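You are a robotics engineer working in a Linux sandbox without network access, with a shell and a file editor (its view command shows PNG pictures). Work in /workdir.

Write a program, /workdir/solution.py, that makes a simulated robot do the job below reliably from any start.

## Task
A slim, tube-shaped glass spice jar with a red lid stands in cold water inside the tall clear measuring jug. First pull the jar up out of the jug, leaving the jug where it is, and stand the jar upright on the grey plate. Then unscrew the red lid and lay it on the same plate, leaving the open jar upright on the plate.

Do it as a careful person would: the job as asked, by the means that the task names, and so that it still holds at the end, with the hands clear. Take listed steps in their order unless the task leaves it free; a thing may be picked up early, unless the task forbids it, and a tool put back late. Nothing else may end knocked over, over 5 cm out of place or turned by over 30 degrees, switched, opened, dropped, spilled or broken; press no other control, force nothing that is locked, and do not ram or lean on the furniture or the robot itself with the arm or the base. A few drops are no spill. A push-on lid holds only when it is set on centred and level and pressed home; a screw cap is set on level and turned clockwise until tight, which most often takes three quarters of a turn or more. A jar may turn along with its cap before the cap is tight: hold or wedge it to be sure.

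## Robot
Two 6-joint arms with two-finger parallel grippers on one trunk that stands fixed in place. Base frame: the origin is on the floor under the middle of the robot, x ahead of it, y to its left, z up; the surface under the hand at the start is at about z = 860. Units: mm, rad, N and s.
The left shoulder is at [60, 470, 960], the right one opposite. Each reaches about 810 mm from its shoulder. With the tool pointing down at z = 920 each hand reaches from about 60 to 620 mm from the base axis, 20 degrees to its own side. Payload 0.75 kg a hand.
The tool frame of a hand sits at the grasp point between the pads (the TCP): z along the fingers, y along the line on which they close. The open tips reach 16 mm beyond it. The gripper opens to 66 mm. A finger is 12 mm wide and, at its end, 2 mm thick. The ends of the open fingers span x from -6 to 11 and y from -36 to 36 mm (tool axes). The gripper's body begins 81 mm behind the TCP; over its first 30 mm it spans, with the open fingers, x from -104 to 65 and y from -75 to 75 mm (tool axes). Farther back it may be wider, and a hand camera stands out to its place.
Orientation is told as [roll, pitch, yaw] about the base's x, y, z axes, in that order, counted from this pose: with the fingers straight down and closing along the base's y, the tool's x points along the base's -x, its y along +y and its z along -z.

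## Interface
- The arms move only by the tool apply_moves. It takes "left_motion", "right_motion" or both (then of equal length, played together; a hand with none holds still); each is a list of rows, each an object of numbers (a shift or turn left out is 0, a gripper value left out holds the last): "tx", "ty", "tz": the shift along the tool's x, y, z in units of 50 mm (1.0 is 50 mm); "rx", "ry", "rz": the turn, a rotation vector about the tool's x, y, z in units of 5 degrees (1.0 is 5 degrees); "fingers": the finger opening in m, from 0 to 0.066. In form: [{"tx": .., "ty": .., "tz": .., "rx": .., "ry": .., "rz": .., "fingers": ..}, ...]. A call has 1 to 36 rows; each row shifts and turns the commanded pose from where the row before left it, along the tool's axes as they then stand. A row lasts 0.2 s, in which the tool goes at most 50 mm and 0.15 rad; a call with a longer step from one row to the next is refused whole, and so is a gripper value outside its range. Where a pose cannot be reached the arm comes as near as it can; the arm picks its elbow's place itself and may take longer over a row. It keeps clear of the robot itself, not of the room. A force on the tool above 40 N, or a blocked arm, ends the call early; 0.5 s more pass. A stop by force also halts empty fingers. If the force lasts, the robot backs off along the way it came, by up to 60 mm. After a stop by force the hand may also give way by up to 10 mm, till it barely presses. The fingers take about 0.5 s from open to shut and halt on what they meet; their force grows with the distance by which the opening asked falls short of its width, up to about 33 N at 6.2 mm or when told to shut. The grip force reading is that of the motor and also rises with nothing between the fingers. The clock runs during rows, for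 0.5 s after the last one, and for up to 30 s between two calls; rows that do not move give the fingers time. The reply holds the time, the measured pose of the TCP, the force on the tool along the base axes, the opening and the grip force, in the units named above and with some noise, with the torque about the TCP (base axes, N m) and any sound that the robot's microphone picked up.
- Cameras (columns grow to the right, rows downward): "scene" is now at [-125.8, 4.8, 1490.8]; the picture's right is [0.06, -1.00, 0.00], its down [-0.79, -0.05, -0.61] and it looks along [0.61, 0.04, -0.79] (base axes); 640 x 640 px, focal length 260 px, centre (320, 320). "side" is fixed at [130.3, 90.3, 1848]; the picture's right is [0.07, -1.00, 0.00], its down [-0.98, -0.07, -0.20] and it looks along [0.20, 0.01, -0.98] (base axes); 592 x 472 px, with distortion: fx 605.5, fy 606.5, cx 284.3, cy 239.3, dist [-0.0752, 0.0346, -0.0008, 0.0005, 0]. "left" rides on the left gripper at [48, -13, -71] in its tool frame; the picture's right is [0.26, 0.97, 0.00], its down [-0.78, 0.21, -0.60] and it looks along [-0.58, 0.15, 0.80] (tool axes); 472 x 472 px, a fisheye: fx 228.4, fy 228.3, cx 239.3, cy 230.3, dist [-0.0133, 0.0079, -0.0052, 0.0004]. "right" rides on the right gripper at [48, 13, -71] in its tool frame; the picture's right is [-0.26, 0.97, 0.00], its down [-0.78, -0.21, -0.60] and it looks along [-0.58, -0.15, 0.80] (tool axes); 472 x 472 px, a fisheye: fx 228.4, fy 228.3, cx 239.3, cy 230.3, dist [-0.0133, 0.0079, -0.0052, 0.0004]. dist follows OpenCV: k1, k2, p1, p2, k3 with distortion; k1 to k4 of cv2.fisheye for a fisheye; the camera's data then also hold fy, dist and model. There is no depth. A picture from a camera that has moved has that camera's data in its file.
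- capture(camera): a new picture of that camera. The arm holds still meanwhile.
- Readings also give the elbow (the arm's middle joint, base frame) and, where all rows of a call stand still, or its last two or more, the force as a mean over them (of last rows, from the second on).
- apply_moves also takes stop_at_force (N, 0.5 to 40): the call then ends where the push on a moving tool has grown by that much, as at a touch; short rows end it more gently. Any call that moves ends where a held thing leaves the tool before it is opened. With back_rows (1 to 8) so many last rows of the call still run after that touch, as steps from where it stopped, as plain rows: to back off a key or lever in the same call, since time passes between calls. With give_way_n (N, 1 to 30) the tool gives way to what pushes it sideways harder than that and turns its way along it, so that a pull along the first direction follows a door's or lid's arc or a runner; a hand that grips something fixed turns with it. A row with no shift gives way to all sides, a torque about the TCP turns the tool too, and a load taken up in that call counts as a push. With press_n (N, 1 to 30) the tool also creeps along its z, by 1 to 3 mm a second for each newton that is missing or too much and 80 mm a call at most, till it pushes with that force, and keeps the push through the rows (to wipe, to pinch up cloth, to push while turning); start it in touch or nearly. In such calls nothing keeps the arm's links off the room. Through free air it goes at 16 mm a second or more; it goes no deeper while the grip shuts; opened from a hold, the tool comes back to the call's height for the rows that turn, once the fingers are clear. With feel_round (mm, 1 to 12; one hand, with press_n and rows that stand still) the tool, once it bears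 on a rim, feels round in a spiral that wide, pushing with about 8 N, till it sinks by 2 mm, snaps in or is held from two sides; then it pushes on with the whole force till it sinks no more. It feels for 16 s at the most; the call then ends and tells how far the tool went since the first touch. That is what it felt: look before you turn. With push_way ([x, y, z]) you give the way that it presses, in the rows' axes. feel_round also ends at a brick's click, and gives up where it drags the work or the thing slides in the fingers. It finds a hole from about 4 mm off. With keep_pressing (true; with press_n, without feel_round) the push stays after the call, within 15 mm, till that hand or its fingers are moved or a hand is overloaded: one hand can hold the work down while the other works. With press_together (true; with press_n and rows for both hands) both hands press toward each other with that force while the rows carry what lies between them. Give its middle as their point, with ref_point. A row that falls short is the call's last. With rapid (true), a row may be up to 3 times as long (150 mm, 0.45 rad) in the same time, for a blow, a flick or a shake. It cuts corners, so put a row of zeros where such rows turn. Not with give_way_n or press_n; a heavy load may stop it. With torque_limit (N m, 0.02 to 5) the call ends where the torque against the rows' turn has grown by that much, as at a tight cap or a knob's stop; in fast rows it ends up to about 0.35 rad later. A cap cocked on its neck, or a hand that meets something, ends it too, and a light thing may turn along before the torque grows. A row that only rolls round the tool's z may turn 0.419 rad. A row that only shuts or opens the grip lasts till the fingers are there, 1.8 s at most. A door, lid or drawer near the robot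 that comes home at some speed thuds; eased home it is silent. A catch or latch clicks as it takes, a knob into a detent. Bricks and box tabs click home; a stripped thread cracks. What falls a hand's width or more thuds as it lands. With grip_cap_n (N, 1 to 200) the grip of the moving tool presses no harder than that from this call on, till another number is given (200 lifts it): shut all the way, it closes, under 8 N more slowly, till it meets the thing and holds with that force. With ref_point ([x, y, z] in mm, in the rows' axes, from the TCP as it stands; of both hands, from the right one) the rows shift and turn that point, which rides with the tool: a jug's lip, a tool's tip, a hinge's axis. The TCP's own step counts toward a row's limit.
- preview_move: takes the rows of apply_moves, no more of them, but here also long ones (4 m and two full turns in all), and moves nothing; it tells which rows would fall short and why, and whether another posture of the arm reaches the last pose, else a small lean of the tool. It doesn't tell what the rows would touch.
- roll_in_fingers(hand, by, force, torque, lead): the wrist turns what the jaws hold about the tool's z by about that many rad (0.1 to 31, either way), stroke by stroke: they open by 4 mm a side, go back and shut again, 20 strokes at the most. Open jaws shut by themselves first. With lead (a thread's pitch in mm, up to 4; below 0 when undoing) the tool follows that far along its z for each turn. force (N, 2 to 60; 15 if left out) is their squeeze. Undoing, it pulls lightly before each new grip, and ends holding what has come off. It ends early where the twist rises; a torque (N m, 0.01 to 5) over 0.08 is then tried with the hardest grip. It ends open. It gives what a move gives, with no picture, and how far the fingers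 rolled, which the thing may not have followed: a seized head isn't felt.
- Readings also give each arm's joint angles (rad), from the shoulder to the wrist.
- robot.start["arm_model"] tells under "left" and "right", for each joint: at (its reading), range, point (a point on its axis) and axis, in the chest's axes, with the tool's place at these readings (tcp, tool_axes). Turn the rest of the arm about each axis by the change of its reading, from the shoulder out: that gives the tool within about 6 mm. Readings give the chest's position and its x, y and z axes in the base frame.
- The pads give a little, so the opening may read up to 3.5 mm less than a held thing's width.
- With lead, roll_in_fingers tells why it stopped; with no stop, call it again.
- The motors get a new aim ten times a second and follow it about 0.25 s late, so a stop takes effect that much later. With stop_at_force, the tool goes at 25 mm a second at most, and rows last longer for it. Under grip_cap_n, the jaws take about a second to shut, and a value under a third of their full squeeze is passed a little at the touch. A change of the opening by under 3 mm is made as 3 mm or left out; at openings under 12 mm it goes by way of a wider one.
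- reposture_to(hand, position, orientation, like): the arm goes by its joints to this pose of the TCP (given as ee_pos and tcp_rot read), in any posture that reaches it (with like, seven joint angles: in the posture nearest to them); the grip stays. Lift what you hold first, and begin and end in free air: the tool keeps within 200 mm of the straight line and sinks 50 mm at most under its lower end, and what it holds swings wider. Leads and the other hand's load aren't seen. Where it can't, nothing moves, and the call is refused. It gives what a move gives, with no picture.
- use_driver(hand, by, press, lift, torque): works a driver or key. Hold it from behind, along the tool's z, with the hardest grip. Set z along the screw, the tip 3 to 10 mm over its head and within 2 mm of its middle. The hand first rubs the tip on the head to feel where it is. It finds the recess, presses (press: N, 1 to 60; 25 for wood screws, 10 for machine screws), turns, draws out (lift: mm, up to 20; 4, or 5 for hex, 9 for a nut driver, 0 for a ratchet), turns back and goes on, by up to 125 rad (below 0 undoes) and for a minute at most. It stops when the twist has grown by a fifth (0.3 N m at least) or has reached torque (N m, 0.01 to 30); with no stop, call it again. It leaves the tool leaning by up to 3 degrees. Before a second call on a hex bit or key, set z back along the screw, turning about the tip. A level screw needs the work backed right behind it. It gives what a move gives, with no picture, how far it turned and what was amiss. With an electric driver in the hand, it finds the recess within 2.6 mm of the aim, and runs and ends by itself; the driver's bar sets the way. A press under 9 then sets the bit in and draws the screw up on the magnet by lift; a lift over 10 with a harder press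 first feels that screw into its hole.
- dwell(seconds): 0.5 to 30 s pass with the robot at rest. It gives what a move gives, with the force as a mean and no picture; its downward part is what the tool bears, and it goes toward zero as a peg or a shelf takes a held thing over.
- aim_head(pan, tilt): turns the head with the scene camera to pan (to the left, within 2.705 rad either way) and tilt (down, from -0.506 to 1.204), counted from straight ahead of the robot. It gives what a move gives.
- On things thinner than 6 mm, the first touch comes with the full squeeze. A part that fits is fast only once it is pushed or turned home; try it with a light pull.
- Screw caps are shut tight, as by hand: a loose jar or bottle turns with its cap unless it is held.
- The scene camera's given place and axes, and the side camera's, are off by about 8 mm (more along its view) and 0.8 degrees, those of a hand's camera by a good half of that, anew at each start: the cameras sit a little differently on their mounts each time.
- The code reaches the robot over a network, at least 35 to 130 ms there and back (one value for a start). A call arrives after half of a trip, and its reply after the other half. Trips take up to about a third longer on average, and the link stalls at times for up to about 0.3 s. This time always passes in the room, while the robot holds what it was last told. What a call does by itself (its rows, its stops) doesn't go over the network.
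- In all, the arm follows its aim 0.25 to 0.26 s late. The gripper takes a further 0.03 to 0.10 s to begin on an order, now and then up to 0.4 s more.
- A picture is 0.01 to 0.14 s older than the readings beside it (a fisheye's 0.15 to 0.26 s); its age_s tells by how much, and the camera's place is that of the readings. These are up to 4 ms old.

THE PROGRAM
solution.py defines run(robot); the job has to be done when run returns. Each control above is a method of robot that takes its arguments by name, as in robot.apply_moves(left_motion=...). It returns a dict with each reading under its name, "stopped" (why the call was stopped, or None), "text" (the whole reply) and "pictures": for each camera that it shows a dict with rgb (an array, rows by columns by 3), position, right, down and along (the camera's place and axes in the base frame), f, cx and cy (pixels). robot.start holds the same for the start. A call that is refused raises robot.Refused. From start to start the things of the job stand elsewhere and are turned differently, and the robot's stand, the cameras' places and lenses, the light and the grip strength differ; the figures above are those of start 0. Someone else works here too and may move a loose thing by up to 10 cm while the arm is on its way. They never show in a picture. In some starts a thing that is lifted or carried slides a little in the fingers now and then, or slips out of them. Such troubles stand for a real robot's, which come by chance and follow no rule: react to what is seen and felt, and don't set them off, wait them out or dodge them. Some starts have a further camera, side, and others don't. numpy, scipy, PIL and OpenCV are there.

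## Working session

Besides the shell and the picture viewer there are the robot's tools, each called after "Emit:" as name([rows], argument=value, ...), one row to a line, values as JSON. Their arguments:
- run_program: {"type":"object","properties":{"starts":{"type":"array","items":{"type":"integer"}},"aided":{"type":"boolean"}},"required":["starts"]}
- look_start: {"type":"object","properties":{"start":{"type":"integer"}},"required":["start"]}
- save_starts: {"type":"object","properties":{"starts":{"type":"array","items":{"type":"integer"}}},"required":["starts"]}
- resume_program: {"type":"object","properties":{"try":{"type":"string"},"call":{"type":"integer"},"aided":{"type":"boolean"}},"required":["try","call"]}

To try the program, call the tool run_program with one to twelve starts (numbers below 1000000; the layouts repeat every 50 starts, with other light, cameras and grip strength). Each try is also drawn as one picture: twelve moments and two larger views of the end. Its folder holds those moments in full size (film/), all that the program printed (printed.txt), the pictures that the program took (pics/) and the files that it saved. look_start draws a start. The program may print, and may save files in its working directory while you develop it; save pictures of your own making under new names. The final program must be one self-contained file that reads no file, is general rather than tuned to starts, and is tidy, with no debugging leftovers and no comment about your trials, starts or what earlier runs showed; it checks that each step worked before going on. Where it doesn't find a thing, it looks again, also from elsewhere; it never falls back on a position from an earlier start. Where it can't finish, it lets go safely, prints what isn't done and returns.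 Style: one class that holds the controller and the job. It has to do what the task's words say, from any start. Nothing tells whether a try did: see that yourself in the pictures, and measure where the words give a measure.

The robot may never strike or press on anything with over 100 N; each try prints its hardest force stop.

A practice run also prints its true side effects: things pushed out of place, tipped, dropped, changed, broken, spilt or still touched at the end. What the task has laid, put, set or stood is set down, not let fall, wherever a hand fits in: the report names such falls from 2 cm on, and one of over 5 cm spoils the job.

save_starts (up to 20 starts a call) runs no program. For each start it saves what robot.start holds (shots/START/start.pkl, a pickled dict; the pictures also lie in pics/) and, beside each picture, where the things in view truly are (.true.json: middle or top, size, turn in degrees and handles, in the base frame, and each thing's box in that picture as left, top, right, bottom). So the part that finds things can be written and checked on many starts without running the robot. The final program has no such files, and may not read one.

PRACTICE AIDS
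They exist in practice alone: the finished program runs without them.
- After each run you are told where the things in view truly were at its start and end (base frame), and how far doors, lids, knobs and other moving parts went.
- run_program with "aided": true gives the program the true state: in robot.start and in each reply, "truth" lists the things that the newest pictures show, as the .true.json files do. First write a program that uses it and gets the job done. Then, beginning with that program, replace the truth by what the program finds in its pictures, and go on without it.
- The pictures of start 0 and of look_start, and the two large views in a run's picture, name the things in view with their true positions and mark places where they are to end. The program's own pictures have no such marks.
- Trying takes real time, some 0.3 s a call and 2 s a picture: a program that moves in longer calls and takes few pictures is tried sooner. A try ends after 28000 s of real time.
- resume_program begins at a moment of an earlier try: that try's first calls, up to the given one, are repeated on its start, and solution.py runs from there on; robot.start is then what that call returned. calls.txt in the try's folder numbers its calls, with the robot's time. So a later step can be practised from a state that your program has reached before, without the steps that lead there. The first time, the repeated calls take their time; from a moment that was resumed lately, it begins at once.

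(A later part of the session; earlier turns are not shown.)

```bash
cd /workdir && sed -n 420,820p solution.py
```

```text
                    centre = np.array([hull["m10"], hull["m01"]]) / hull["m00"]
                    top = on_level(view, centre, place[2] - LID_HEIGHT / 2) + UP * LID_HEIGHT / 2
                    area = cv2.contourArea(outline(view, top, UP, LID).astype(np.float32))
                    if 0.4 * area < hull["m00"] < 1.7 * area and all(norm(top - other) > 8 for other in found):
                        found.append(top)
        reachable = [top for top in found if self.distance(self.nearest_hand(top), top) < 720]
        return sorted((top for top in reachable if norm(top - place) < within), key=lambda top: norm(top - place))

    def nudged(self, view, point, rim, facing, spread):
        """The point, shifted across the view so that the facing part of its rim lies on the edge of something red."""
        distance = norm(point - view.position)
        scale = view.f[0] / distance
        span = np.linspace(-spread, spread, 2 * int(spread) + 1) * scale
        shifts = np.stack(np.meshgrid(span, span), -1).reshape(-1, 1, 2)
        best = red_edge(view, rim[facing] + shifts, max(2.0 * scale, 1.5) * COMPASS[facing]).argmax()
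        middle = project(view, point)
        before, after = rays(view, [middle, middle + shifts[best, 0]])
        return point + distance * (after - before)

    def nudged_lid(self, view, top, axis):
        return self.nudged(view, top, outline(view, top, axis, LID), slice(None), 12.0)

    def fit_red(self, view, top, axis, shape, height_doubt, sway=0.001):
        """Fit a round shape to red edges: its top, its axis and the share of its free outline that agrees."""
        def placed(change):
            return top + change[:3], turn([*change[3:], 0]) @ axis

        def misses(change):
            return ((edges - outline(view, *placed(change), shape)) * COMPASS).sum(1)

        change, scale = np.zeros(5), view.f[0] / norm(top - view.position)
        doubt = np.array([12, 12, height_doubt, sway, sway])
        for reach in (5.0, 3.0, 1.5):
            offsets = np.linspace(-1, 1, 61)[:, None] * max(reach * scale, 2.5)
            probes = outline(view, *placed(change), shape)[:, None] + COMPASS[:, None] * offsets
            fall = sample(view.red, probes - COMPASS[:, None]) - sample(view.red, probes + COMPASS[:, None])
            edges = probes[np.arange(len(probes)), fall.argmax(1)]
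            free = sample(view.hidden, edges) == 0
            seen = free & (fall.max(1) > 0.04)
            change = robust_fit(lambda c: misses(c) * seen / max(0.5, 0.15 * reach * scale), change, doubt)
        return *placed(change), np.sum(seen & (np.abs(misses(change)) < 1.3)) / max(free.sum(), 25)

    def see_lid(self, view, guesses):
        """The top and the axis of a lid close to the hand, from the guess at them that fits best, or None."""
        fits = [self.fit_red(view, self.nudged_lid(view, top, axis), axis, LID, 8) for top, axis in guesses]
        top, axis, share = max(fits, key=lambda fit: fit[2])
        return (top, axis) if share > 0.55 else None

    def spot_lid(self, view, place, within):
        """The top and the axis of the upright lid at about the height of a place, within a distance of it, or None."""
        best, best_score = None, 1.15
        for blob in self.red_blobs(view, place, within):
            if self.lid_off and norm(blob - self.jar_foot() - UP * LID_HEIGHT) < 28:
                continue  # the red spice in the open jar
            guess = self.nudged_lid(view, blob, UP)
            top, axis, share = self.fit_red(view, guess, UP, LID, 8, sway=0.4)
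            rim = outline(view, top, axis, LID)
            inside, outside = (np.median(sample(view.red, rim + (rim - rim.mean(0)) * gap)) for gap in (-0.25, 0.3))
            score = share + 2 * inside - 8 * outside
            if score > best_score and top[2] > place[2] - 32:
                best, best_score = guess, score
        if best is not None:
            return self.fit_red(view, best, UP, LID, 8 if norm(best - view.position) < 165 else 0.5)[:2]

    def see_jar(self, view, top, axis, spread, least_share=0.4):
        """The whole jar near where it is expected, seen from its side by its lid and its spice, or None."""
        for reach in (spread, 6.0):
            foot = top - axis * JAR_HEIGHT
            upper = COMPASS @ (project(view, top) - project(view, foot)) > 0
            rim = outline(view, top, axis, LID + SPICE)
            top, foot = self.nudged(view, top, rim, upper, reach), self.nudged(view, foot, rim, ~upper, reach + 5)
            scale, axis = np.clip(JAR_HEIGHT / norm(top - foot), 0.85, 1.15), unit(top - foot)
            top = view.position + (top - view.position) * scale
        top, axis, share = self.fit_red(view, top, axis, LID + SPICE, 8, sway=0.05)
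        return (top, axis) if share > least_share else None

    def spot_fallen(self, view, place, within):
        """The jar lying near a place, or None: two red ends, of which the spice is the more orange."""
        def orange(middle):
            uv = project(view, np.array([ring(middle, radius) for radius in (5, 10, 15, 20)]))
            r, g, b = (sample(view.rgb[..., k], uv) for k in range(3))
            return np.average((g - b) / np.maximum(r - g, 20), weights=sample(view.red, uv) ** 2 + 1e-9)

        ways = np.pad(COMPASS, ((0, 0), (0, 1)))
        for blob in self.red_blobs(view, at_height(place, LYING_Z + LID_HEIGHT / 2), within):
            end = blob - UP * LID_HEIGHT / 2
            red = sample(view.red, project(view, end + ways[:, None] * np.arange(75, 101, 5)[:, None]))
            axis = -ways[red.sum(1).argmax()]
            seen = self.see_jar(view, end + axis * LID_HEIGHT / 2, axis, 12.0, least_share=0.8)
            if seen:
                top, axis = seen
                foot = top - axis * JAR_HEIGHT
                if abs(top[2] - LYING_Z) < 45 and norm(((top + foot) / 2 - self.jug)[:2]) > 68:
                    return seen if orange(foot + axis * 8) > orange(top - axis * 8) else (foot, -axis)

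    def spot_jar(self, view, place, within):
        """The jar near a place, or None. Once it has been handled, it may be lying."""
        return self.jug is not None and self.spot_fallen(view, place, within) or self.spot_lid(view, place, within)

    def see_water(self, view, top):
        """The middle of the water's surface round the jar, by its dark edge, or None."""
        span = np.arange(-45, 46, 1.5)
        centres = top + np.stack(np.meshgrid(span, span, -WATER_DEPTH), -1).reshape(-1, 3)
        rings = np.array([ring(0, WATER_RADIUS + offset, count=48) for offset in (-1.5, 2)])
        uv = project(view, centres[:, None, None] + rings)
        light = sample(np.log(view.grey + 30), uv)
        rise = (light[:, 1] - light[:, 0]) * (sample(view.hidden, uv).max(1) == 0)
        best = np.clip(rise, -0.03, 0.1).sum(1).argmax()
        return centres[best] if np.mean(rise[best] > 0.025) > 0.65 else None

    def sees_mouth(self, view, top):
        """Whether the open jar's mouth, a ring of glints, shows near where it is expected."""
        span = np.arange(-16, 17, 2.0)
        shifts = np.stack(np.meshgrid(span, span, 0), -1).reshape(-1, 1, 1, 3)
        rings = np.array([ring(top, radius, count=36) for radius in range(12, 21)])
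        light = sample(np.log(view.grey + 30), project(view, rings + shifts))
        return np.mean(np.ptp(light, axis=1) > 0.1, axis=1).max() > 0.7

    def round_places(self, view, near, spread):
        """The places at the height of the plate's rim that look most like a circle of its size."""
        span = np.arange(-spread - 130, spread + 130, 3.0)
        grid = np.dstack([*np.meshgrid(near[0] + span, near[1] + span), np.full((len(span),) * 2, PLATE_RIM_Z)])
        uv = project(view, grid)
        light = cv2.GaussianBlur(sample(np.log(view.grey + 30), uv), (0, 0), 0.8)
        slope = cv2.Sobel(light, cv2.CV_64F, 1, 0) + 1j * cv2.Sobel(light, cv2.CV_64F, 0, 1)
        edges = slope ** 2 / (np.abs(slope) ** 2 + 0.15 ** 2) * (sample(view.hidden, uv) == 0)
        steps = np.arange(-120, 121, 3.0)
        spoke = steps + 1j * steps[:, None]
        band = np.exp(-0.5 * ((np.abs(spoke) - PLATE_RADIUS) / 3) ** 2)
        kernel = band * np.exp(2j * np.angle(spoke)) / band.sum()
        score = sum(cv2.filter2D(part(edges), -1, part(kernel)) for part in (np.real, np.imag))
        peaks = (score == cv2.dilate(score, np.ones((9, 9)))) & (norm((grid - near)[..., :2]) < spread)
        return grid[peaks][np.argsort(-score[peaks])[:4]]

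    def fit_plate(self, view, centre):
        """Fit the plate's rim: its middle, and the share of it that has an edge and plain grey inside."""
        def rim(change, radius=PLATE_RADIUS):
            return project(view, ring(centre + change[:3], radius, turn([*change[3:], 0]) @ UP))

        def misses(change):
            return ((edges - rim(change)) * out).sum(1)

        doubt = np.array([300, 300, 5, 0.04, 0.04] if view.camera in HANDS else [300, 300, 2, 0.003, 0.003])
        light, change = np.log(view.grey + 30), np.zeros(5)
        for reach in (12.0, 6.0, 3.0):
            points = rim(change)
            out = unit(np.roll(points, 1, 0) - np.roll(points, -1, 0))[:, ::-1] * [1, -1]
            reaches = np.maximum(np.abs(((rim(change, PLATE_RADIUS + reach) - points) * out).sum(1)), 2)
            probes = points[:, None] + out[:, None] * np.outer(reaches, np.linspace(-1, 1, 41))[..., None]
            contrast = np.abs(sample(light, probes + out[:, None]) - sample(light, probes - out[:, None]))
            edges = probes[np.arange(len(probes)), contrast.argmax(1)]
            free = sample(view.hidden, edges) == 0
            seen = free & (contrast.max(1) > 0.04)
            change = robust_fit(lambda c: misses(c) * seen / 0.7, change, doubt)
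        good = seen & (np.abs(misses(change)) < 1.0)
        inside = np.array([rim(change, radius) for radius in (55, 70, 90)])
        colour = np.stack([sample(view.rgb[..., k], inside) for k in range(3)])
        tone, around = sample(light, inside), sample(light, rim(change, PLATE_RADIUS + 18))
        if good.any():
            usual = np.median(tone[:, good])
            plain = (np.ptp(colour, axis=0) < 0.3 * colour.max(0) + 5) & (np.abs(tone - usual) < 0.17)
            good &= (plain.sum(0) >= 2) & (0.05 < np.percentile(around[good], 85) - usual < 1.0)
        return centre + change[:3], good.sum() / max(free.sum(), 65)

    def see_plate(self, view, near, spread=140, least_share=0.3):
        """The middle of the plate's floor, or None."""
        fits = [self.fit_plate(view, centre) for centre in self.round_places(view, near, spread)]
        centre, share = max(fits, key=lambda fit: fit[1], default=(None, 0))
        return centre - UP * (PLATE_RIM_Z - PLATE_FLOOR_Z) if share > least_share else None


    def survey(self):
        """Views of the counter: from the fixed cameras, then from the free hands at several places."""
        for camera in self.fixed_cameras:
            yield self.look(camera)
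        for x, y in ((340, 220), (340, 40), (430, 130)):
            for hand in HANDS:
                point = np.array([x, y * self.arm[hand].side, 1150.0])
                if not self.arm[hand].load and norm((point - self.pose(self.arm[hand].other)[0])[:2]) > 220:
                    self.withdraw(hand)
                    self.settle(hand, *self.from_above(hand, point), within=10, step=35.0)
                    view = self.look(hand)
                    self.withdraw(hand)
                    yield view

    def find_plate(self):
        for view in self.survey():
            plate = self.see_plate(view, WORK_AREA, WORK_RADIUS, least_share=0.45)
            if plate is not None:
                self.plate, self.plate_lost = plate, False
                return
        raise RuntimeError("the plate is not found")

    def hover(self, hand, point):
        """A view of a point from above, with the hand clear of the jug and the jar."""
        above = at_height(point, JUG_RIM_Z + 72 + 15 * self.failures) - self.outward(hand, point) * 25
        self.settle(hand, *self.from_above(hand, self.drawn_in(hand, above, 470)), within=8, step=35.0)
        return self.look(hand)

    def find_jar(self):
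        """Bring the nearest hand over the jar. Gives that hand, the jar's top and its axis."""
        z = JUG_FLOOR_Z + JAR_HEIGHT
        for view in self.survey():
            guess = self.spot_jar(view, at_height(WORK_AREA, z), WORK_RADIUS)
            if guess:
                hand = self.nearest_hand(guess[0])
                seen = self.spot_jar(self.hover(hand, guess[0]), at_height(guess[0], z), 150)
                if seen:
                    return hand, *seen
                self.withdraw(hand)
        raise RuntimeError("the jar is not found")

    def way_to_lid(self, top):
        """The tool's axes for taking the lying lid: leaning away from the jar or the jug, if one of them is near."""
        hand, obstacle = self.worker, min(self.jar_foot() - top, self.jug - top, key=norm)
        if norm(obstacle) > 170:
            return leaning(self.outward(hand, top), 0)
        axes = leaning(self.heading_along(hand, top, obstacle), LID_LEAN)
        if self.reaching(hand, top, axes)[1][:2, 2] @ obstacle[:2] < 0:
            raise RuntimeError("there is no room for the hand over the lid")
        return axes

    def find_lid(self):
        """Bring the worker over the lying lid. Gives the lid's top and the tool's axes for taking it."""
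        hand = self.worker
        self.withdraw(hand)
        for view in self.survey():
            guess = self.spot_lid(view, at_height(WORK_AREA, PLATE_FLOOR_Z + LID_HEIGHT), WORK_RADIUS)
            if guess:
                axes = self.way_to_lid(guess[0])
                self.settle(hand, *self.reaching(hand, at_height(guess[0], JUG_RIM_Z + 45), axes), within=8)
                seen = self.spot_lid(self.look(hand), guess[0], 100)
                if seen:
                    return seen[0], axes
                self.withdraw(hand)
        raise RuntimeError("the lid is not found")

    # ---- Holding

    def gripping(self, hand):
        return 28 < self.opening(hand) < 46

    def grip(self, hand, top, axis, height=JAR_HEIGHT, widest=46.0):
        self.fingers(hand, 0)
        if not self.gripping(hand) or self.opening(hand) > widest:
            raise RuntimeError(f"the {hand} hand has no clean grip")
        self.arm[hand].load_height = height
        self.note_load(hand, top, axis)

    def note_load(self, hand, top, axis):
        position, axes = self.pose(hand)
        self.arm[hand].load = axes.T @ (top - position), axes.T @ axis

    def held(self, hand):
        position, axes = self.pose(hand)
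        top, axis = self.arm[hand].load
        return position + axes @ top, axes @ axis

    def let_go(self, hand, width=66):
        self.arm[hand].load = None
        self.fingers(hand, width)

    def check_lid(self, hand):
        """Make sure that the lid is in the hand, and note where it has slid to."""
        if not self.gripping(hand):
            raise RuntimeError(f"the {hand} hand has lost its load")
        top, axis = self.held(hand)
        seen = self.see_lid(self.look(hand), [(top - axis * slide, axis) for slide in (0, 12, 24)])
        if seen:
            self.note_load(hand, *seen)

    def check_jar(self, hand):
        """Note how the jar has slid and swivelled between the pads of a hand that holds it from the side."""
        view, (position, axes), (top, axis) = self.look(hand), self.pose(hand), self.arm[hand].load
        length = (top[0] - PAD_X) / axis[0]
        grips = [position + axes @ [PAD_X, 0, top[2] - axis[2] * length + depth] for depth in (-4, 0, 4)]
        ways = [axes @ turn([0, -pitch, 0]) @ unit(axis * [1, skew, 1])
                for pitch in np.arange(-0.2, 0.5, 0.05) for skew in (0, 0.5, 1)]
        jars = [(grip + way * (length - slide), way) for grip in grips for way in ways for slide in range(-8, 30, 2)]
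        scores = red_edge(view, np.array([outline(view, *jar, LID + SPICE) for jar in jars]), 4 * COMPASS)
        if scores.max() > 0.08:
            self.note_load(hand, *jars[scores.argmax()])

    def way_in(self, hand, point):
        """The heading in which a hand comes at a point. One that points sideways swerves until it clears the jug."""
        for swerve in np.arange(0, 0.7, 0.05) * self.arm[hand].side:
            heading = turn(UP * swerve) @ self.outward(hand, point)
            if not self.sideways(hand) or norm((point - 140 * heading - self.jug)[:2]) > 170:
                break
        return heading

    def carrying(self, hand, foot, heading=None):
        """The pose with the load's foot at a place, as upright as the arm's reach and the camera's housing allow."""
        top, axis = self.arm[hand].load
        heading = self.way_in(hand, foot) if heading is None else heading
        upright = leaning(heading, 0) @ leaning(np.cross([0, 1, 0], axis), 0, axis).T
        tool_point = top - axis * self.arm[hand].load_height
        clearance = (upright @ (CAMERA_CORNER - tool_point))[2]
        if clearance < 16:
            upright = turn(np.cross(UP, heading) * min((16 - clearance) / 100, 0.25)) @ upright
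        return self.reaching(hand, foot, upright, tool_point)

    def foot(self, hand):
        top, axis = self.held(hand)
        return top - axis * self.arm[hand].load_height

    def carry(self, hand, foot, within=8.0):
        """Carry the load to a place, staying at its height for as long as the arm is not stretched."""
        near = self.drawn_in(hand, at_height(foot, max(self.foot(hand)[2], foot[2])), 470)
        self.settle(hand, *self.carrying(hand, foot), within, via=[self.carrying(hand, near)])

    def lift(self, hand, way=UP):
        """Raise the load straight up until its foot is above the jug's rim."""
        foot, axes = self.foot(hand), self.pose(hand)[1]
        tool_point = axes.T @ (foot - self.pose(hand)[0])
        places = foot + np.outer((0.15, 0.45, 0.75, 1), way * (CARRY_Z - foot[2]))
        path = [self.reaching(hand, place, axes, tool_point) for place in places]
        self.settle(hand, *path[-1], within=10, step=15.0, via=path[:-1])

    def close_in(self, hand, top, axes, pose_at, stages):
        """Lower the open fingers round the lid, aiming anew from a picture at each stage. Gives its top and axis.

        A stage is (height over the lid, tolerance, opening). The axes are guesses at the lid's axis.
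        """
        across = pose_at(top)[1][:, 1]
        way = unit(axes[0] - across * (axes[0] @ across))
        for height, within, width in stages:
            for _ in range(3):
                self.settle(hand, *pose_at(top + way * height), within, 20.0 if height > 60 else 10.0)
                if abs(self.opening(hand) - width) > 3:
                    self.fingers(hand, width)
                expected, seen = top, self.see_lid(self.look(hand), [(top, axis) for axis in axes])
                if seen is None:
                    raise RuntimeError("the lid is not where it was")
                top = seen[0]
                if norm(top - expected) < max(7, height / 5):
                    break
        return seen

    def pick_up(self, hand, top, depth, height, pose_at):
        """Take the jar, or the loose lid, from above with the pads at a depth under its top, and lift it."""
        top, _ = self.close_in(hand, top, [UP], pose_at, ((68, 5, 60), (22, 2, 60)))
        self.ease_to(hand, *pose_at(top - UP * depth))
        self.grip(hand, top, UP, height)
        self.lift(hand)
        self.check_lid(hand)

    def pick_up_jar(self, hand, top, depth=BODY_DEPTH):
        """Take the standing jar, with the hand leaning as it has to when it sets the jar down on the plate."""
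        farthest = self.plate + self.outward(hand, self.plate) * 35 + UP * 75
        lean = np.arccos(min(-self.from_above(hand, farthest)[1][2, 2], 1.0))
        self.pick_up(hand, top, depth, JAR_HEIGHT, lambda point: self.from_above(hand, point, lean))

    def look_into_jug(self, hand, top):
        """A view into the jug, the lid's top, and how far that lies off the jug's middle."""
        self.settle(hand, *self.from_above(hand, top + UP * 68, JUG_LEAN), within=5)
        view = self.look(hand)
        seen = self.spot_lid(view, top, 150)
        water = seen and self.see_water(view, seen[0])
        if water is None:
            raise RuntimeError("the jar is not seen in the jug")
        top = seen[0]
        if self.plumb is None:
            self.plumb = unit(top - water) if norm((top - water)[:2]) < 10 else UP
        self.jug = water + self.plumb * (WATER_DEPTH - JAR_HEIGHT)
        return view, top, at_height(top - water - self.plumb * WATER_DEPTH, 0)

    def way_into_jug(self, hand, top, axis, offset):
        """The tool's axes with which the fingers keep as far as may be from the jug's wall, and square to the lid."""
        def cost(tool):
            position, axes = self.reaching(hand, top, tool)
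            spokes = position + corners @ axes.T - (top - offset)
            backward, askew = axis @ axes[:, 0] + 0.06, abs(axis @ axes[:, 1]) - 0.1
            return norm(np.cross(spokes, self.plumb)).max() + 400 * max(backward, 0) + 25 * max(askew, 0)

        corners = np.vstack([(FINGER_CORNERS + [0, 23, 0]) * [1, side, 1] for side in (-1, 1)])
        headings = [turn(UP * roll) @ self.outward(hand, top) for roll in np.linspace(-2.7, 2.7, 55)]
        tools = [leaning(heading, lean, self.plumb) for heading in headings for lean in (0, 0.1, 0.2, 0.3)]
        return min(tools, key=cost)

    def pull_out(self, hand, top):
        """Take the jar by its lid, with the fingers narrow and clear of the jug's wall, and lift it out."""
        def pose_at(point):
            return self.reaching(hand, point - tool[:, 0] * (tool[:, 0] @ offset) / 7, tool)

        view, top, offset = self.look_into_jug(hand, top)
        if norm(offset) < 6:
            axes, stages = [self.plumb], ((26, 3, 53), (20, 2, 48), (10, 2, 43))
            tool = leaning(self.outward(hand, top), JUG_LEAN, self.plumb)
        else:
            axes = [unit(self.plumb + offset * tilt) for tilt in (0, 0.012, 0.018)]
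            stages = (100, 8, 46), (62, 3, 46), (32, 2, 46), (23, 1.5, 46)
            tool = self.way_into_jug(hand, top, max(axes, key=lambda a: self.fit_red(view, top, a, LID, 8)[2]), offset)
            self.move(hand, [self.from_above(hand, top + UP * 100)])
        top, axis = self.close_in(hand, top, axes, pose_at, stages)
        self.ease_to(hand, *pose_at(top + self.plumb * (2.5 + 5 * abs(tool[:, 0] @ self.plumb))))
        self.grip(hand, top, axis, widest=40.5)
        self.check_lid(hand)
        if self.arm[hand].load[0][2] > 7.5:
            self.arm[hand].load = None
            raise RuntimeError("the fingers have too little of the lid")
```

```bash
cd /workdir && sed -n 820,1242p solution.py
```

```text
            raise RuntimeError("the fingers have too little of the lid")
        self.lift(hand, unit(self.plumb - offset / 200))
        self.move(hand, [self.carrying(hand, self.foot(hand))])
        self.check_lid(hand)

    def grip_body(self, hand, top, axis, pose_at):
        """Come at the jar across its axis, aiming anew from a picture at two distances, and grip it."""
        for back, within, spread in ((85, 5, 50.0), (45, 2, 10.0)):
            self.settle(hand, *pose_at(top, axis, back), within, 15.0)
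            seen = self.see_jar(self.look(hand), top, axis, spread)
            if seen is None:
                raise RuntimeError(f"the {hand} hand does not see the jar")
            top, axis = seen
        self.ease_to(hand, *pose_at(top, axis, 0))
        self.grip(hand, top, axis)

    def pick_up_fallen(self, hand, top, axis):
        """Lift the lying jar by its middle, with the tips toward its foot and the hand away from the jug."""
        def pose_at(top, axis, back):
            point = top - axis * 48
            to_jug = at_height(self.jug - point, 0)
            shaft = unit(UP - unit(to_jug) * np.clip((210 - norm(to_jug)) / 150, 0, 0.25))
            lean = np.clip(shaft @ axis - 0.22, -0.3, 0)
            return self.reaching(hand, point + UP * (back + 3), leaning(heading, lean, shaft))

        heading = self.heading_along(hand, top - axis * 48, axis)
        self.move(hand, [pose_at(top, axis, 170)])
        self.grip_body(hand, top, axis, pose_at)
        self.lift(hand)

    def turn_upright(self, hand):
        """Swing a hand that has picked up the lying jar from pointing down to pointing sideways."""
        heading = self.outward(hand, BEFORE_CHEST)
        self.move(hand, [self.turning_pose(hand, BEFORE_CHEST)])
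        self.swing(hand, BEFORE_CHEST - heading * 70 + UP * 60, leaning(heading, 1.35))
        self.check_jar(hand)

    def share(self, giver, height, pitch):
        """Hold the jar before the chest, and let the other hand grip its body from the side."""
        def pose_at(top, axis, back):
            point = top - axis * (JAR_HEIGHT - height)
            axes = leaning(self.outward(hand, point), np.pi / 2 - pitch, axis)
            return point - axes @ [PAD_X, 0, back], axes

        hand = self.arm[giver].other
        foot = BEFORE_CHEST + [0, 60 * self.arm[giver].side, 0]
        heading = -self.outward(hand, foot)
        self.move(giver, [self.carrying(giver, foot + UP * 80 - heading * 110, heading)])
        self.move(hand, [self.turning_pose(hand, foot)], 35.0)
        self.swing(hand, *pose_at(foot + UP * JAR_HEIGHT, UP, 115))
        self.settle(giver, *self.carrying(giver, foot, heading), within=5)
        self.check_lid(giver)
        self.grip_body(hand, *self.held(giver), pose_at)

    def set_down(self, hand, spot, width=66):
        """Lower the load in small steps until it is held up from below, and let go."""
        position, axes = self.carrying(hand, spot)
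        heights = [np.inf, np.inf]
        for asked in np.arange(33, -37, -3.0):
            self.move(hand, [(position + UP * asked, axes)], 3.5)
            heights.append(self.pose(hand)[0][2] - position[2])
            if heights[-1] - asked > (4 if heights[-3] - heights[-1] < 1.2 else 13):
                self.move(hand, [(position + UP * (heights[-1] - 1), axes)], 3.5)
                return self.let_go(hand, width)
        raise RuntimeError("nothing is felt under the load")

    def follow_plate(self, view):
        plate = self.see_plate(view, self.plate)
        if plate is None:
            self.plate_lost = True
            raise RuntimeError("the plate is not where it was")
        self.plate = plate

    def find_plate_anew(self, hand):
        """If the plate was lost from sight, draw the load back out of the cameras' way and search for it."""
        if self.plate_lost:
            self.carry(hand, self.drawn_in(hand, at_height(self.foot(hand), CARRY_Z), 330))
            self.find_plate()

    def lookout(self, hand):
        """The place for the load's foot from which the hand's camera sees the plate past the load."""
        for back in range(130, -20, -10):
            foot = self.plate - self.outward(hand, self.plate) * back + UP * (183 - self.arm[hand].load_height)
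            position, axes = self.carrying(hand, foot)
            way = axes.T @ (self.plate - position) - CAMERA_PLACE
            if way[0] > -0.22 * way[2]:
                break
        return foot

    def place_from_above(self, hand, choose_spot, width=66):
        """Set the load down on the plate, at the spot that choose_spot gives once the plate has been seen."""
        if not self.lid_off or norm((self.foot(hand) - choose_spot())[:2]) > 45:
            self.carry(hand, self.lookout(hand))
        spot = None
        for _ in range(4):
            self.follow_plate(self.look(hand))
            aimed_at, spot = spot, choose_spot()
            self.settle(hand, *self.carrying(hand, spot + UP * 38), within=2.5, step=15.0)
            if aimed_at is not None and norm(spot - aimed_at) < 20:
                return self.set_down(hand, spot, width)
        raise RuntimeError("the plate does not keep still")

    def place_from_side(self, hand):
        """Stand the jar on the middle of the plate, steered by the head's camera, which sees both."""
        sight, height = self.head - self.plate, JAR_HEIGHT + 45 + 10 * self.failures
        self.settle(hand, *self.carrying(hand, self.plate + sight / sight[2] * height - UP * JAR_HEIGHT), within=8)
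        self.check_jar(hand)
        view, top = self.look("scene"), self.held(hand)[0]
        lids, plate = self.red_blobs(view, top, 75), self.see_plate(view, self.plate, least_share=0.45)
        if not lids:
            raise RuntimeError("the head's camera does not see the jar")
        for _ in range(3):
            self.plate = self.plate if plate is None else plate
            spot = self.plate + top - lids[0]
            self.settle(hand, *self.carrying(hand, spot + UP * 38), within=3, step=15.0)
            plate = self.see_plate(self.look("scene"), self.plate, least_share=0.4)
            if plate is None or norm(plate - self.plate) < 30:
                return self.set_down(hand, spot)
        raise RuntimeError("the plate does not keep still")

    def view_plate(self):
        """A view of the plate from the worker's hand above it."""
        if self.plate_lost:
            self.find_plate()
        view = self.hover(self.worker, self.plate)
        self.follow_plate(view)
        return view

    def lid_over_plate(self, height, within):
        """The top of the lid that is expected at a height over the plate's floor, within a distance of its middle."""
        view = self.view_plate()
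        seen = self.spot_lid(view, self.plate + UP * height, within)
        if seen is None:
            raise RuntimeError("the lid is not seen over the plate's floor")
        return seen[0]

    # ---- The job

    def reaches_plate_upright(self, hand):
        if self.sideways(hand) or self.distance(hand, self.plate) > 680:
            return False
        return (self.carrying(hand, self.plate)[1] @ self.arm[hand].load[1])[2] > np.cos(0.06)

    def fetch_jar(self):
        """Take the jar out of the jug, or from wherever it has slipped to. Gives the hand that has it."""
        self.find_plate()
        hand, top, axis = self.find_jar()
        if axis[2] < 0.5:
            self.pick_up_fallen(hand, top, axis)
        elif self.jug is not None and norm((top - self.jug)[:2]) > 110:
            self.pick_up_jar(hand, top, depth=-3)
        else:
            self.pull_out(hand, top)
        return hand

    def stand_jar(self):
        """Pull the jar out of the jug and stand it on the plate, by way of the other hand if the plate is too far."""
        hand = next((hand for hand in HANDS if self.arm[hand].load), None) or self.fetch_jar()
        if self.held(hand)[1][2] < 0.5:
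            self.turn_upright(hand)
        self.find_plate_anew(hand)
        if self.reaches_plate_upright(hand):
            self.place_from_above(hand, lambda: self.plate - self.outward(hand, self.plate) * 10)
        else:
            if not self.sideways(hand):
                self.share(hand, height=53, pitch=0.27)
                self.let_go(hand)
                self.withdraw(hand)
                hand = self.arm[hand].other
            self.place_from_side(hand)
        self.withdraw(hand)
        self.worker = self.nearest_hand(self.plate)
        self.holder = self.arm[self.worker].other
        self.jar_on_plate()

    def jar_on_plate(self):
        """The top of the jar that stands on the plate. Where it is not seen so, it has to be stood there again."""
        self.stood = False
        top = self.lid_over_plate(JAR_HEIGHT, 48)
        self.stood = True
        return top

    def seated_top(self):
        """Where the worker finds the lid's top on the jar in the holder's hand."""
        return self.held(self.holder)[0] + self.seat.offset

    def hold_jar(self):
        """Get the jar into the holder's hand, and note the pose in which the worker can take it back."""
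        worker, holder = self.worker, self.holder
        if not self.arm[worker].load:
            self.pick_up_jar(worker, self.jar_on_plate())
        self.share(worker, height=30, pitch=0.03)
        (top, axis), axes = self.held(worker), self.pose(worker)[1]
        self.seat = SimpleNamespace(offset=top - self.held(holder)[0], axis=axis, axes=axes)
        self.let_go(worker, 60)
        top, _ = self.close_in(worker, top, [axis], lambda point: pads_at(point, axes), [(10, 2, 56)])
        self.seat.offset = top - self.held(holder)[0]

    def loosen_lid(self):
        """Turn the lid loose, but not off, while the other hand holds the jar."""
        if not self.stood:
            self.stand_jar()
        hand = self.worker
        if not self.arm[self.holder].load:
            self.hold_jar()
        self.let_go(hand, 56)
        top, axis = self.seated_top(), self.seat.axis
        square = leaning(self.outward(hand, top), 0, axis)
        wound = square @ turn([0, 0, LOOSENING / 2])
        self.move(hand, [(top + axis * 35, axes) for axes in (self.pose(hand)[1], square, wound)])
        top, _ = self.close_in(hand, top, [axis], lambda point: (point, wound), [(20, 2, 56), (3, 2, 56)])
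        self.grip(hand, top, axis)
        position, axes = self.pose(hand)
        path = [(position + axis * THREAD_PITCH * angle / (2 * np.pi), axes @ turn([0, 0, -angle]))
                for angle in np.linspace(0, LOOSENING, 4)]
        self.move(hand, path)
        self.let_go(hand)
        self.loosened = True
        self.move(hand, [(top + axis * 45, axes) for _, axes in path[:1:-1]], 10.0)

    def take_back(self):
        """The worker takes the jar out of the holder's hand, gripping it below its shoulder."""
        worker, holder, axis, axes = self.worker, self.holder, self.seat.axis, self.seat.axes
        if not self.arm[worker].load:
            top = self.seated_top()
            self.fingers(worker, 66)
            self.move(worker, [pads_at(top + axis * 60, axes)])
            top, _ = self.close_in(worker, top, [axis], lambda point: pads_at(point, axes), [(20, 2, 66)])
            self.settle(worker, *pads_at(top - axis * BODY_DEPTH, axes), step=10.0)
            self.grip(worker, top, axis)
        self.let_go(holder)
        self.back_off(holder)
        self.lift(worker)
        self.withdraw(holder)
        self.check_lid(worker)

    def jar_spot(self):
        """The jar's last place lies beyond the plate's middle, which leaves the near side to the lid."""
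        return self.plate + self.outward(self.worker, self.plate) * JAR_OFF_CENTRE

    def return_jar(self):
        """Get the jar to its last place on the plate. Gives its top."""
        hand = self.worker
        if self.arm[self.holder].load:
            self.take_back()
        for _ in range(3):
            if self.arm[hand].load:
                self.find_plate_anew(hand)
                self.place_from_above(hand, self.jar_spot)
                self.rise(hand)
            top = self.jar_on_plate()
            if norm((top - self.jar_spot())[:2]) < 16:
                return top
            self.pick_up_jar(hand, top)
        raise RuntimeError("the jar does not stay where it is set down")

    def grip_lid(self, top, axes, turn_to_come):
        """Grip the lid of the standing jar, rolled back by half of the turn to come. Gives the lid's top."""
        def pose_at(top):
            heading = turn(UP * -turn_to_come / 2) @ self.outward(hand, top)
            return self.reaching(hand, top - UP * 7, leaning(heading, lean), (PAD_X, 0, 9))

        hand = self.worker
        for lean in np.arange(LID_LEAN, 0.8, 0.02):
            if pose_at(top + UP * 10)[1][2, 2] < 0.001 - np.cos(lean):
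                break
        stages = [(65, 5, 56), (20, 2, 56)] if self.pose(hand)[0][2] > top[2] + 40 else [(20, 2, 56)]
        top, _ = self.close_in(hand, top, axes, pose_at, stages)
        self.ease_to(hand, *pose_at(top))
        self.grip(hand, top, UP, LID_HEIGHT)
        self.jar_offset = at_height(top - self.plate, 0)
        return top

    def turn_lid(self, top, strokes):
        """Turn the loose lid round its axis, stroke by stroke. A light push keeps the jar from turning along."""
        hand = self.worker
        for stroke in strokes:
            if self.arm[hand].load:
                self.let_go(hand, 56)
            top = self.grip_lid(top, [UP], stroke)
            (position, axes), spoke = self.arm[hand].aim, self.pose(hand)[0] - top
            spins = [turn(UP * angle) for angle in np.linspace(0, stroke, 15)]
            rows = self.rows(hand, [(position - spoke + spin @ spoke, spin @ axes) for spin in spins], 10.0)
            self.play(hand, rows, press_n=STROKE_PUSH_N, push_way=(-axes[2]).tolist())
            self.forget_aim(hand)

    def under_lid(self, hand, spread=0):
        """The detail in the pixels that show the jar's wall while it is on the held lid, at shifts within a spread."""
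        view, (top, axis) = self.look(hand), self.held(hand)
        facing = np.argsort(norm(ring(top, 20, axis) - view.position))[:24]
        uv = project(view, np.vstack([ring(top - axis * depth, 20, axis)[facing] for depth in range(30, 96, 2)]))
        span, light = np.arange(-spread, spread + 1), np.log(view.grey + 30)
        shifts = np.stack(np.meshgrid(span, span), -1).reshape(-1, 1, 2)
        return sample(light - cv2.GaussianBlur(light, (0, 0), 4), uv + shifts)

    def lift_lid(self):
        """Lift the lid straight off the neck and draw it aside. Gives whether the jar has stayed behind."""
        hand = self.worker
        before, (position, axes) = self.under_lid(hand), self.pose(hand)
        for height in range(25, 86, 10):
            self.move(hand, [self.reaching(hand, position + UP * height, axes, np.zeros(3))], 4.0)
            if self.pose(hand)[0][2] > position[2] + 28:
                break
        else:
            raise RuntimeError("the hand does not rise")
        self.move(hand, [(position + UP * (height + 10) - self.outward(hand, position) * 65, axes)], 8.0)
        return np.corrcoef(before, self.under_lid(hand, 6))[0, 1:].max() < 0.5

    def unscrew(self):
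        """Turn the loosened lid off the standing jar. A lid that has caught on the thread is first eased back."""
        if not self.lid_off:
            if not self.stood:
                self.stand_jar()
            if not self.loosened:
                self.loosen_lid()
            self.turn_lid(self.return_jar(), [-STROKE / 2] * bool(self.catches) + [STROKE] * 3)
            self.lid_off = True
        if self.arm[self.worker].load and not self.lift_lid():
            neck = self.jar_foot() + UP * (JAR_HEIGHT - LID_HEIGHT)
            self.carry(self.worker, neck + UP * 38, within=3)
            self.set_down(self.worker, neck)
            self.catches += 1
            self.lid_off, self.loosened = False, self.catches % 2 == 1
            raise RuntimeError("the jar comes along with its lid")

    def jar_foot(self):
        return self.plate + self.jar_offset

    def lid_spot(self):
        return self.jar_foot() - self.outward(self.worker, self.plate) * LID_FROM_JAR

    def fetch_lid(self):
        """Take up the lid that has slipped: off the jar's neck, where it may sit askew, or from where it lies."""
        hand, view = self.worker, self.view_plate()
        seen = self.spot_lid(view, self.jar_foot() + UP * JAR_HEIGHT, 25)
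        if seen:
            top, axis, _ = self.fit_red(view, *seen, LID, 4, sway=0.4)
            self.grip_lid(top, [UP, axis], 0)
            self.unscrew()
        else:
            top, axes = self.find_lid()
            self.pick_up(hand, top, -3, LID_HEIGHT, lambda point: self.reaching(hand, point, axes))

    def lay_lid(self):
        """Lay the lid on the plate, between the jar and the worker's shoulder."""
        if not self.lid_off:
            self.unscrew()
        if not self.arm[self.worker].load:
            self.fetch_lid()
        hand = self.worker
        self.check_lid(hand)
        self.find_plate_anew(hand)
        self.place_from_above(hand, self.lid_spot, 50)
        self.rise(hand)
        self.lid_over_plate(LID_HEIGHT, 70)

    def leave_open_jar(self):
        if not self.sees_mouth(self.view_plate(), self.jar_foot() + UP * JAR_HEIGHT):
            raise RuntimeError("the open jar is not seen standing on the plate")
        self.withdraw(self.worker)

    def clear_hands(self):
        """Find out what each hand still holds, let go of a lid that is on its jar, and withdraw the empty hands."""
        self.call("dwell", seconds=1.0)
        for hand in sorted(HANDS, key=self.sideways):
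            arm = self.arm[hand]
            if not self.gripping(hand) or arm.load_height == LID_HEIGHT and not self.lid_off:
                arm.load = None
            if not arm.load:
                if self.state[hand + "_gripper_force"] > 2:
                    self.fingers(hand, np.clip(self.opening(hand) + 8, 46, 66))
                self.withdraw(hand)
                self.fingers(hand, 66)

    def put_down(self):
        """Set down whatever is still held: on the plate, or back into the jug if the plate was never reached."""
        if self.seat and self.arm[self.holder].load:
            self.let_go(self.worker)
            self.take_back()
        for hand in HANDS:
            if self.arm[hand].load:
                spot = self.lid_spot() if self.lid_off else self.plate
                if not self.sideways(hand):
                    spot = spot if self.worker else self.jug
                    self.lift(hand)
                    self.carry(hand, at_height(spot, CARRY_Z))
                self.carry(hand, spot + UP * 38, within=3)
                self.set_down(hand, spot, 53)
                self.withdraw(hand)

    def attempt(self, step, tries):
        """Try a step until it works, clearing the hands after each failure. Gives whether it has worked."""
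        for failures in range(tries):
            self.failures = failures
            try:
                step()
                return True
            except (RuntimeError, ValueError, self.robot.Refused) as trouble:
                print(f"Trouble in {step.__name__}: {trouble}")
                if step != self.clear_hands:
                    self.attempt(self.clear_hands, 2)
        return False

    def run(self):
        steps = {"pull the jar out and stand it on the plate": self.stand_jar,
                 "loosen the lid": self.loosen_lid,
                 "unscrew the lid": self.unscrew,
                 "lay the lid on the plate": self.lay_lid,
                 "leave the open jar upright on the plate": self.leave_open_jar}
        for hand in HANDS:
            self.make_view(hand, self.robot.start["pictures"][hand])
        self.attempt(self.clear_hands, 2)
        for done, step in enumerate(steps.values()):
            if not self.attempt(step, 6):
                print("Not done: " + "; ".join(list(steps)[done:]) + ".")
                if not self.attempt(self.put_down, 2):
                    print("A hand may still hold something: it found no safe place to let go.")
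                return
        print("Done: the open jar and its lid are on the plate.")


def run(robot):
    JarJob(robot).run()
```

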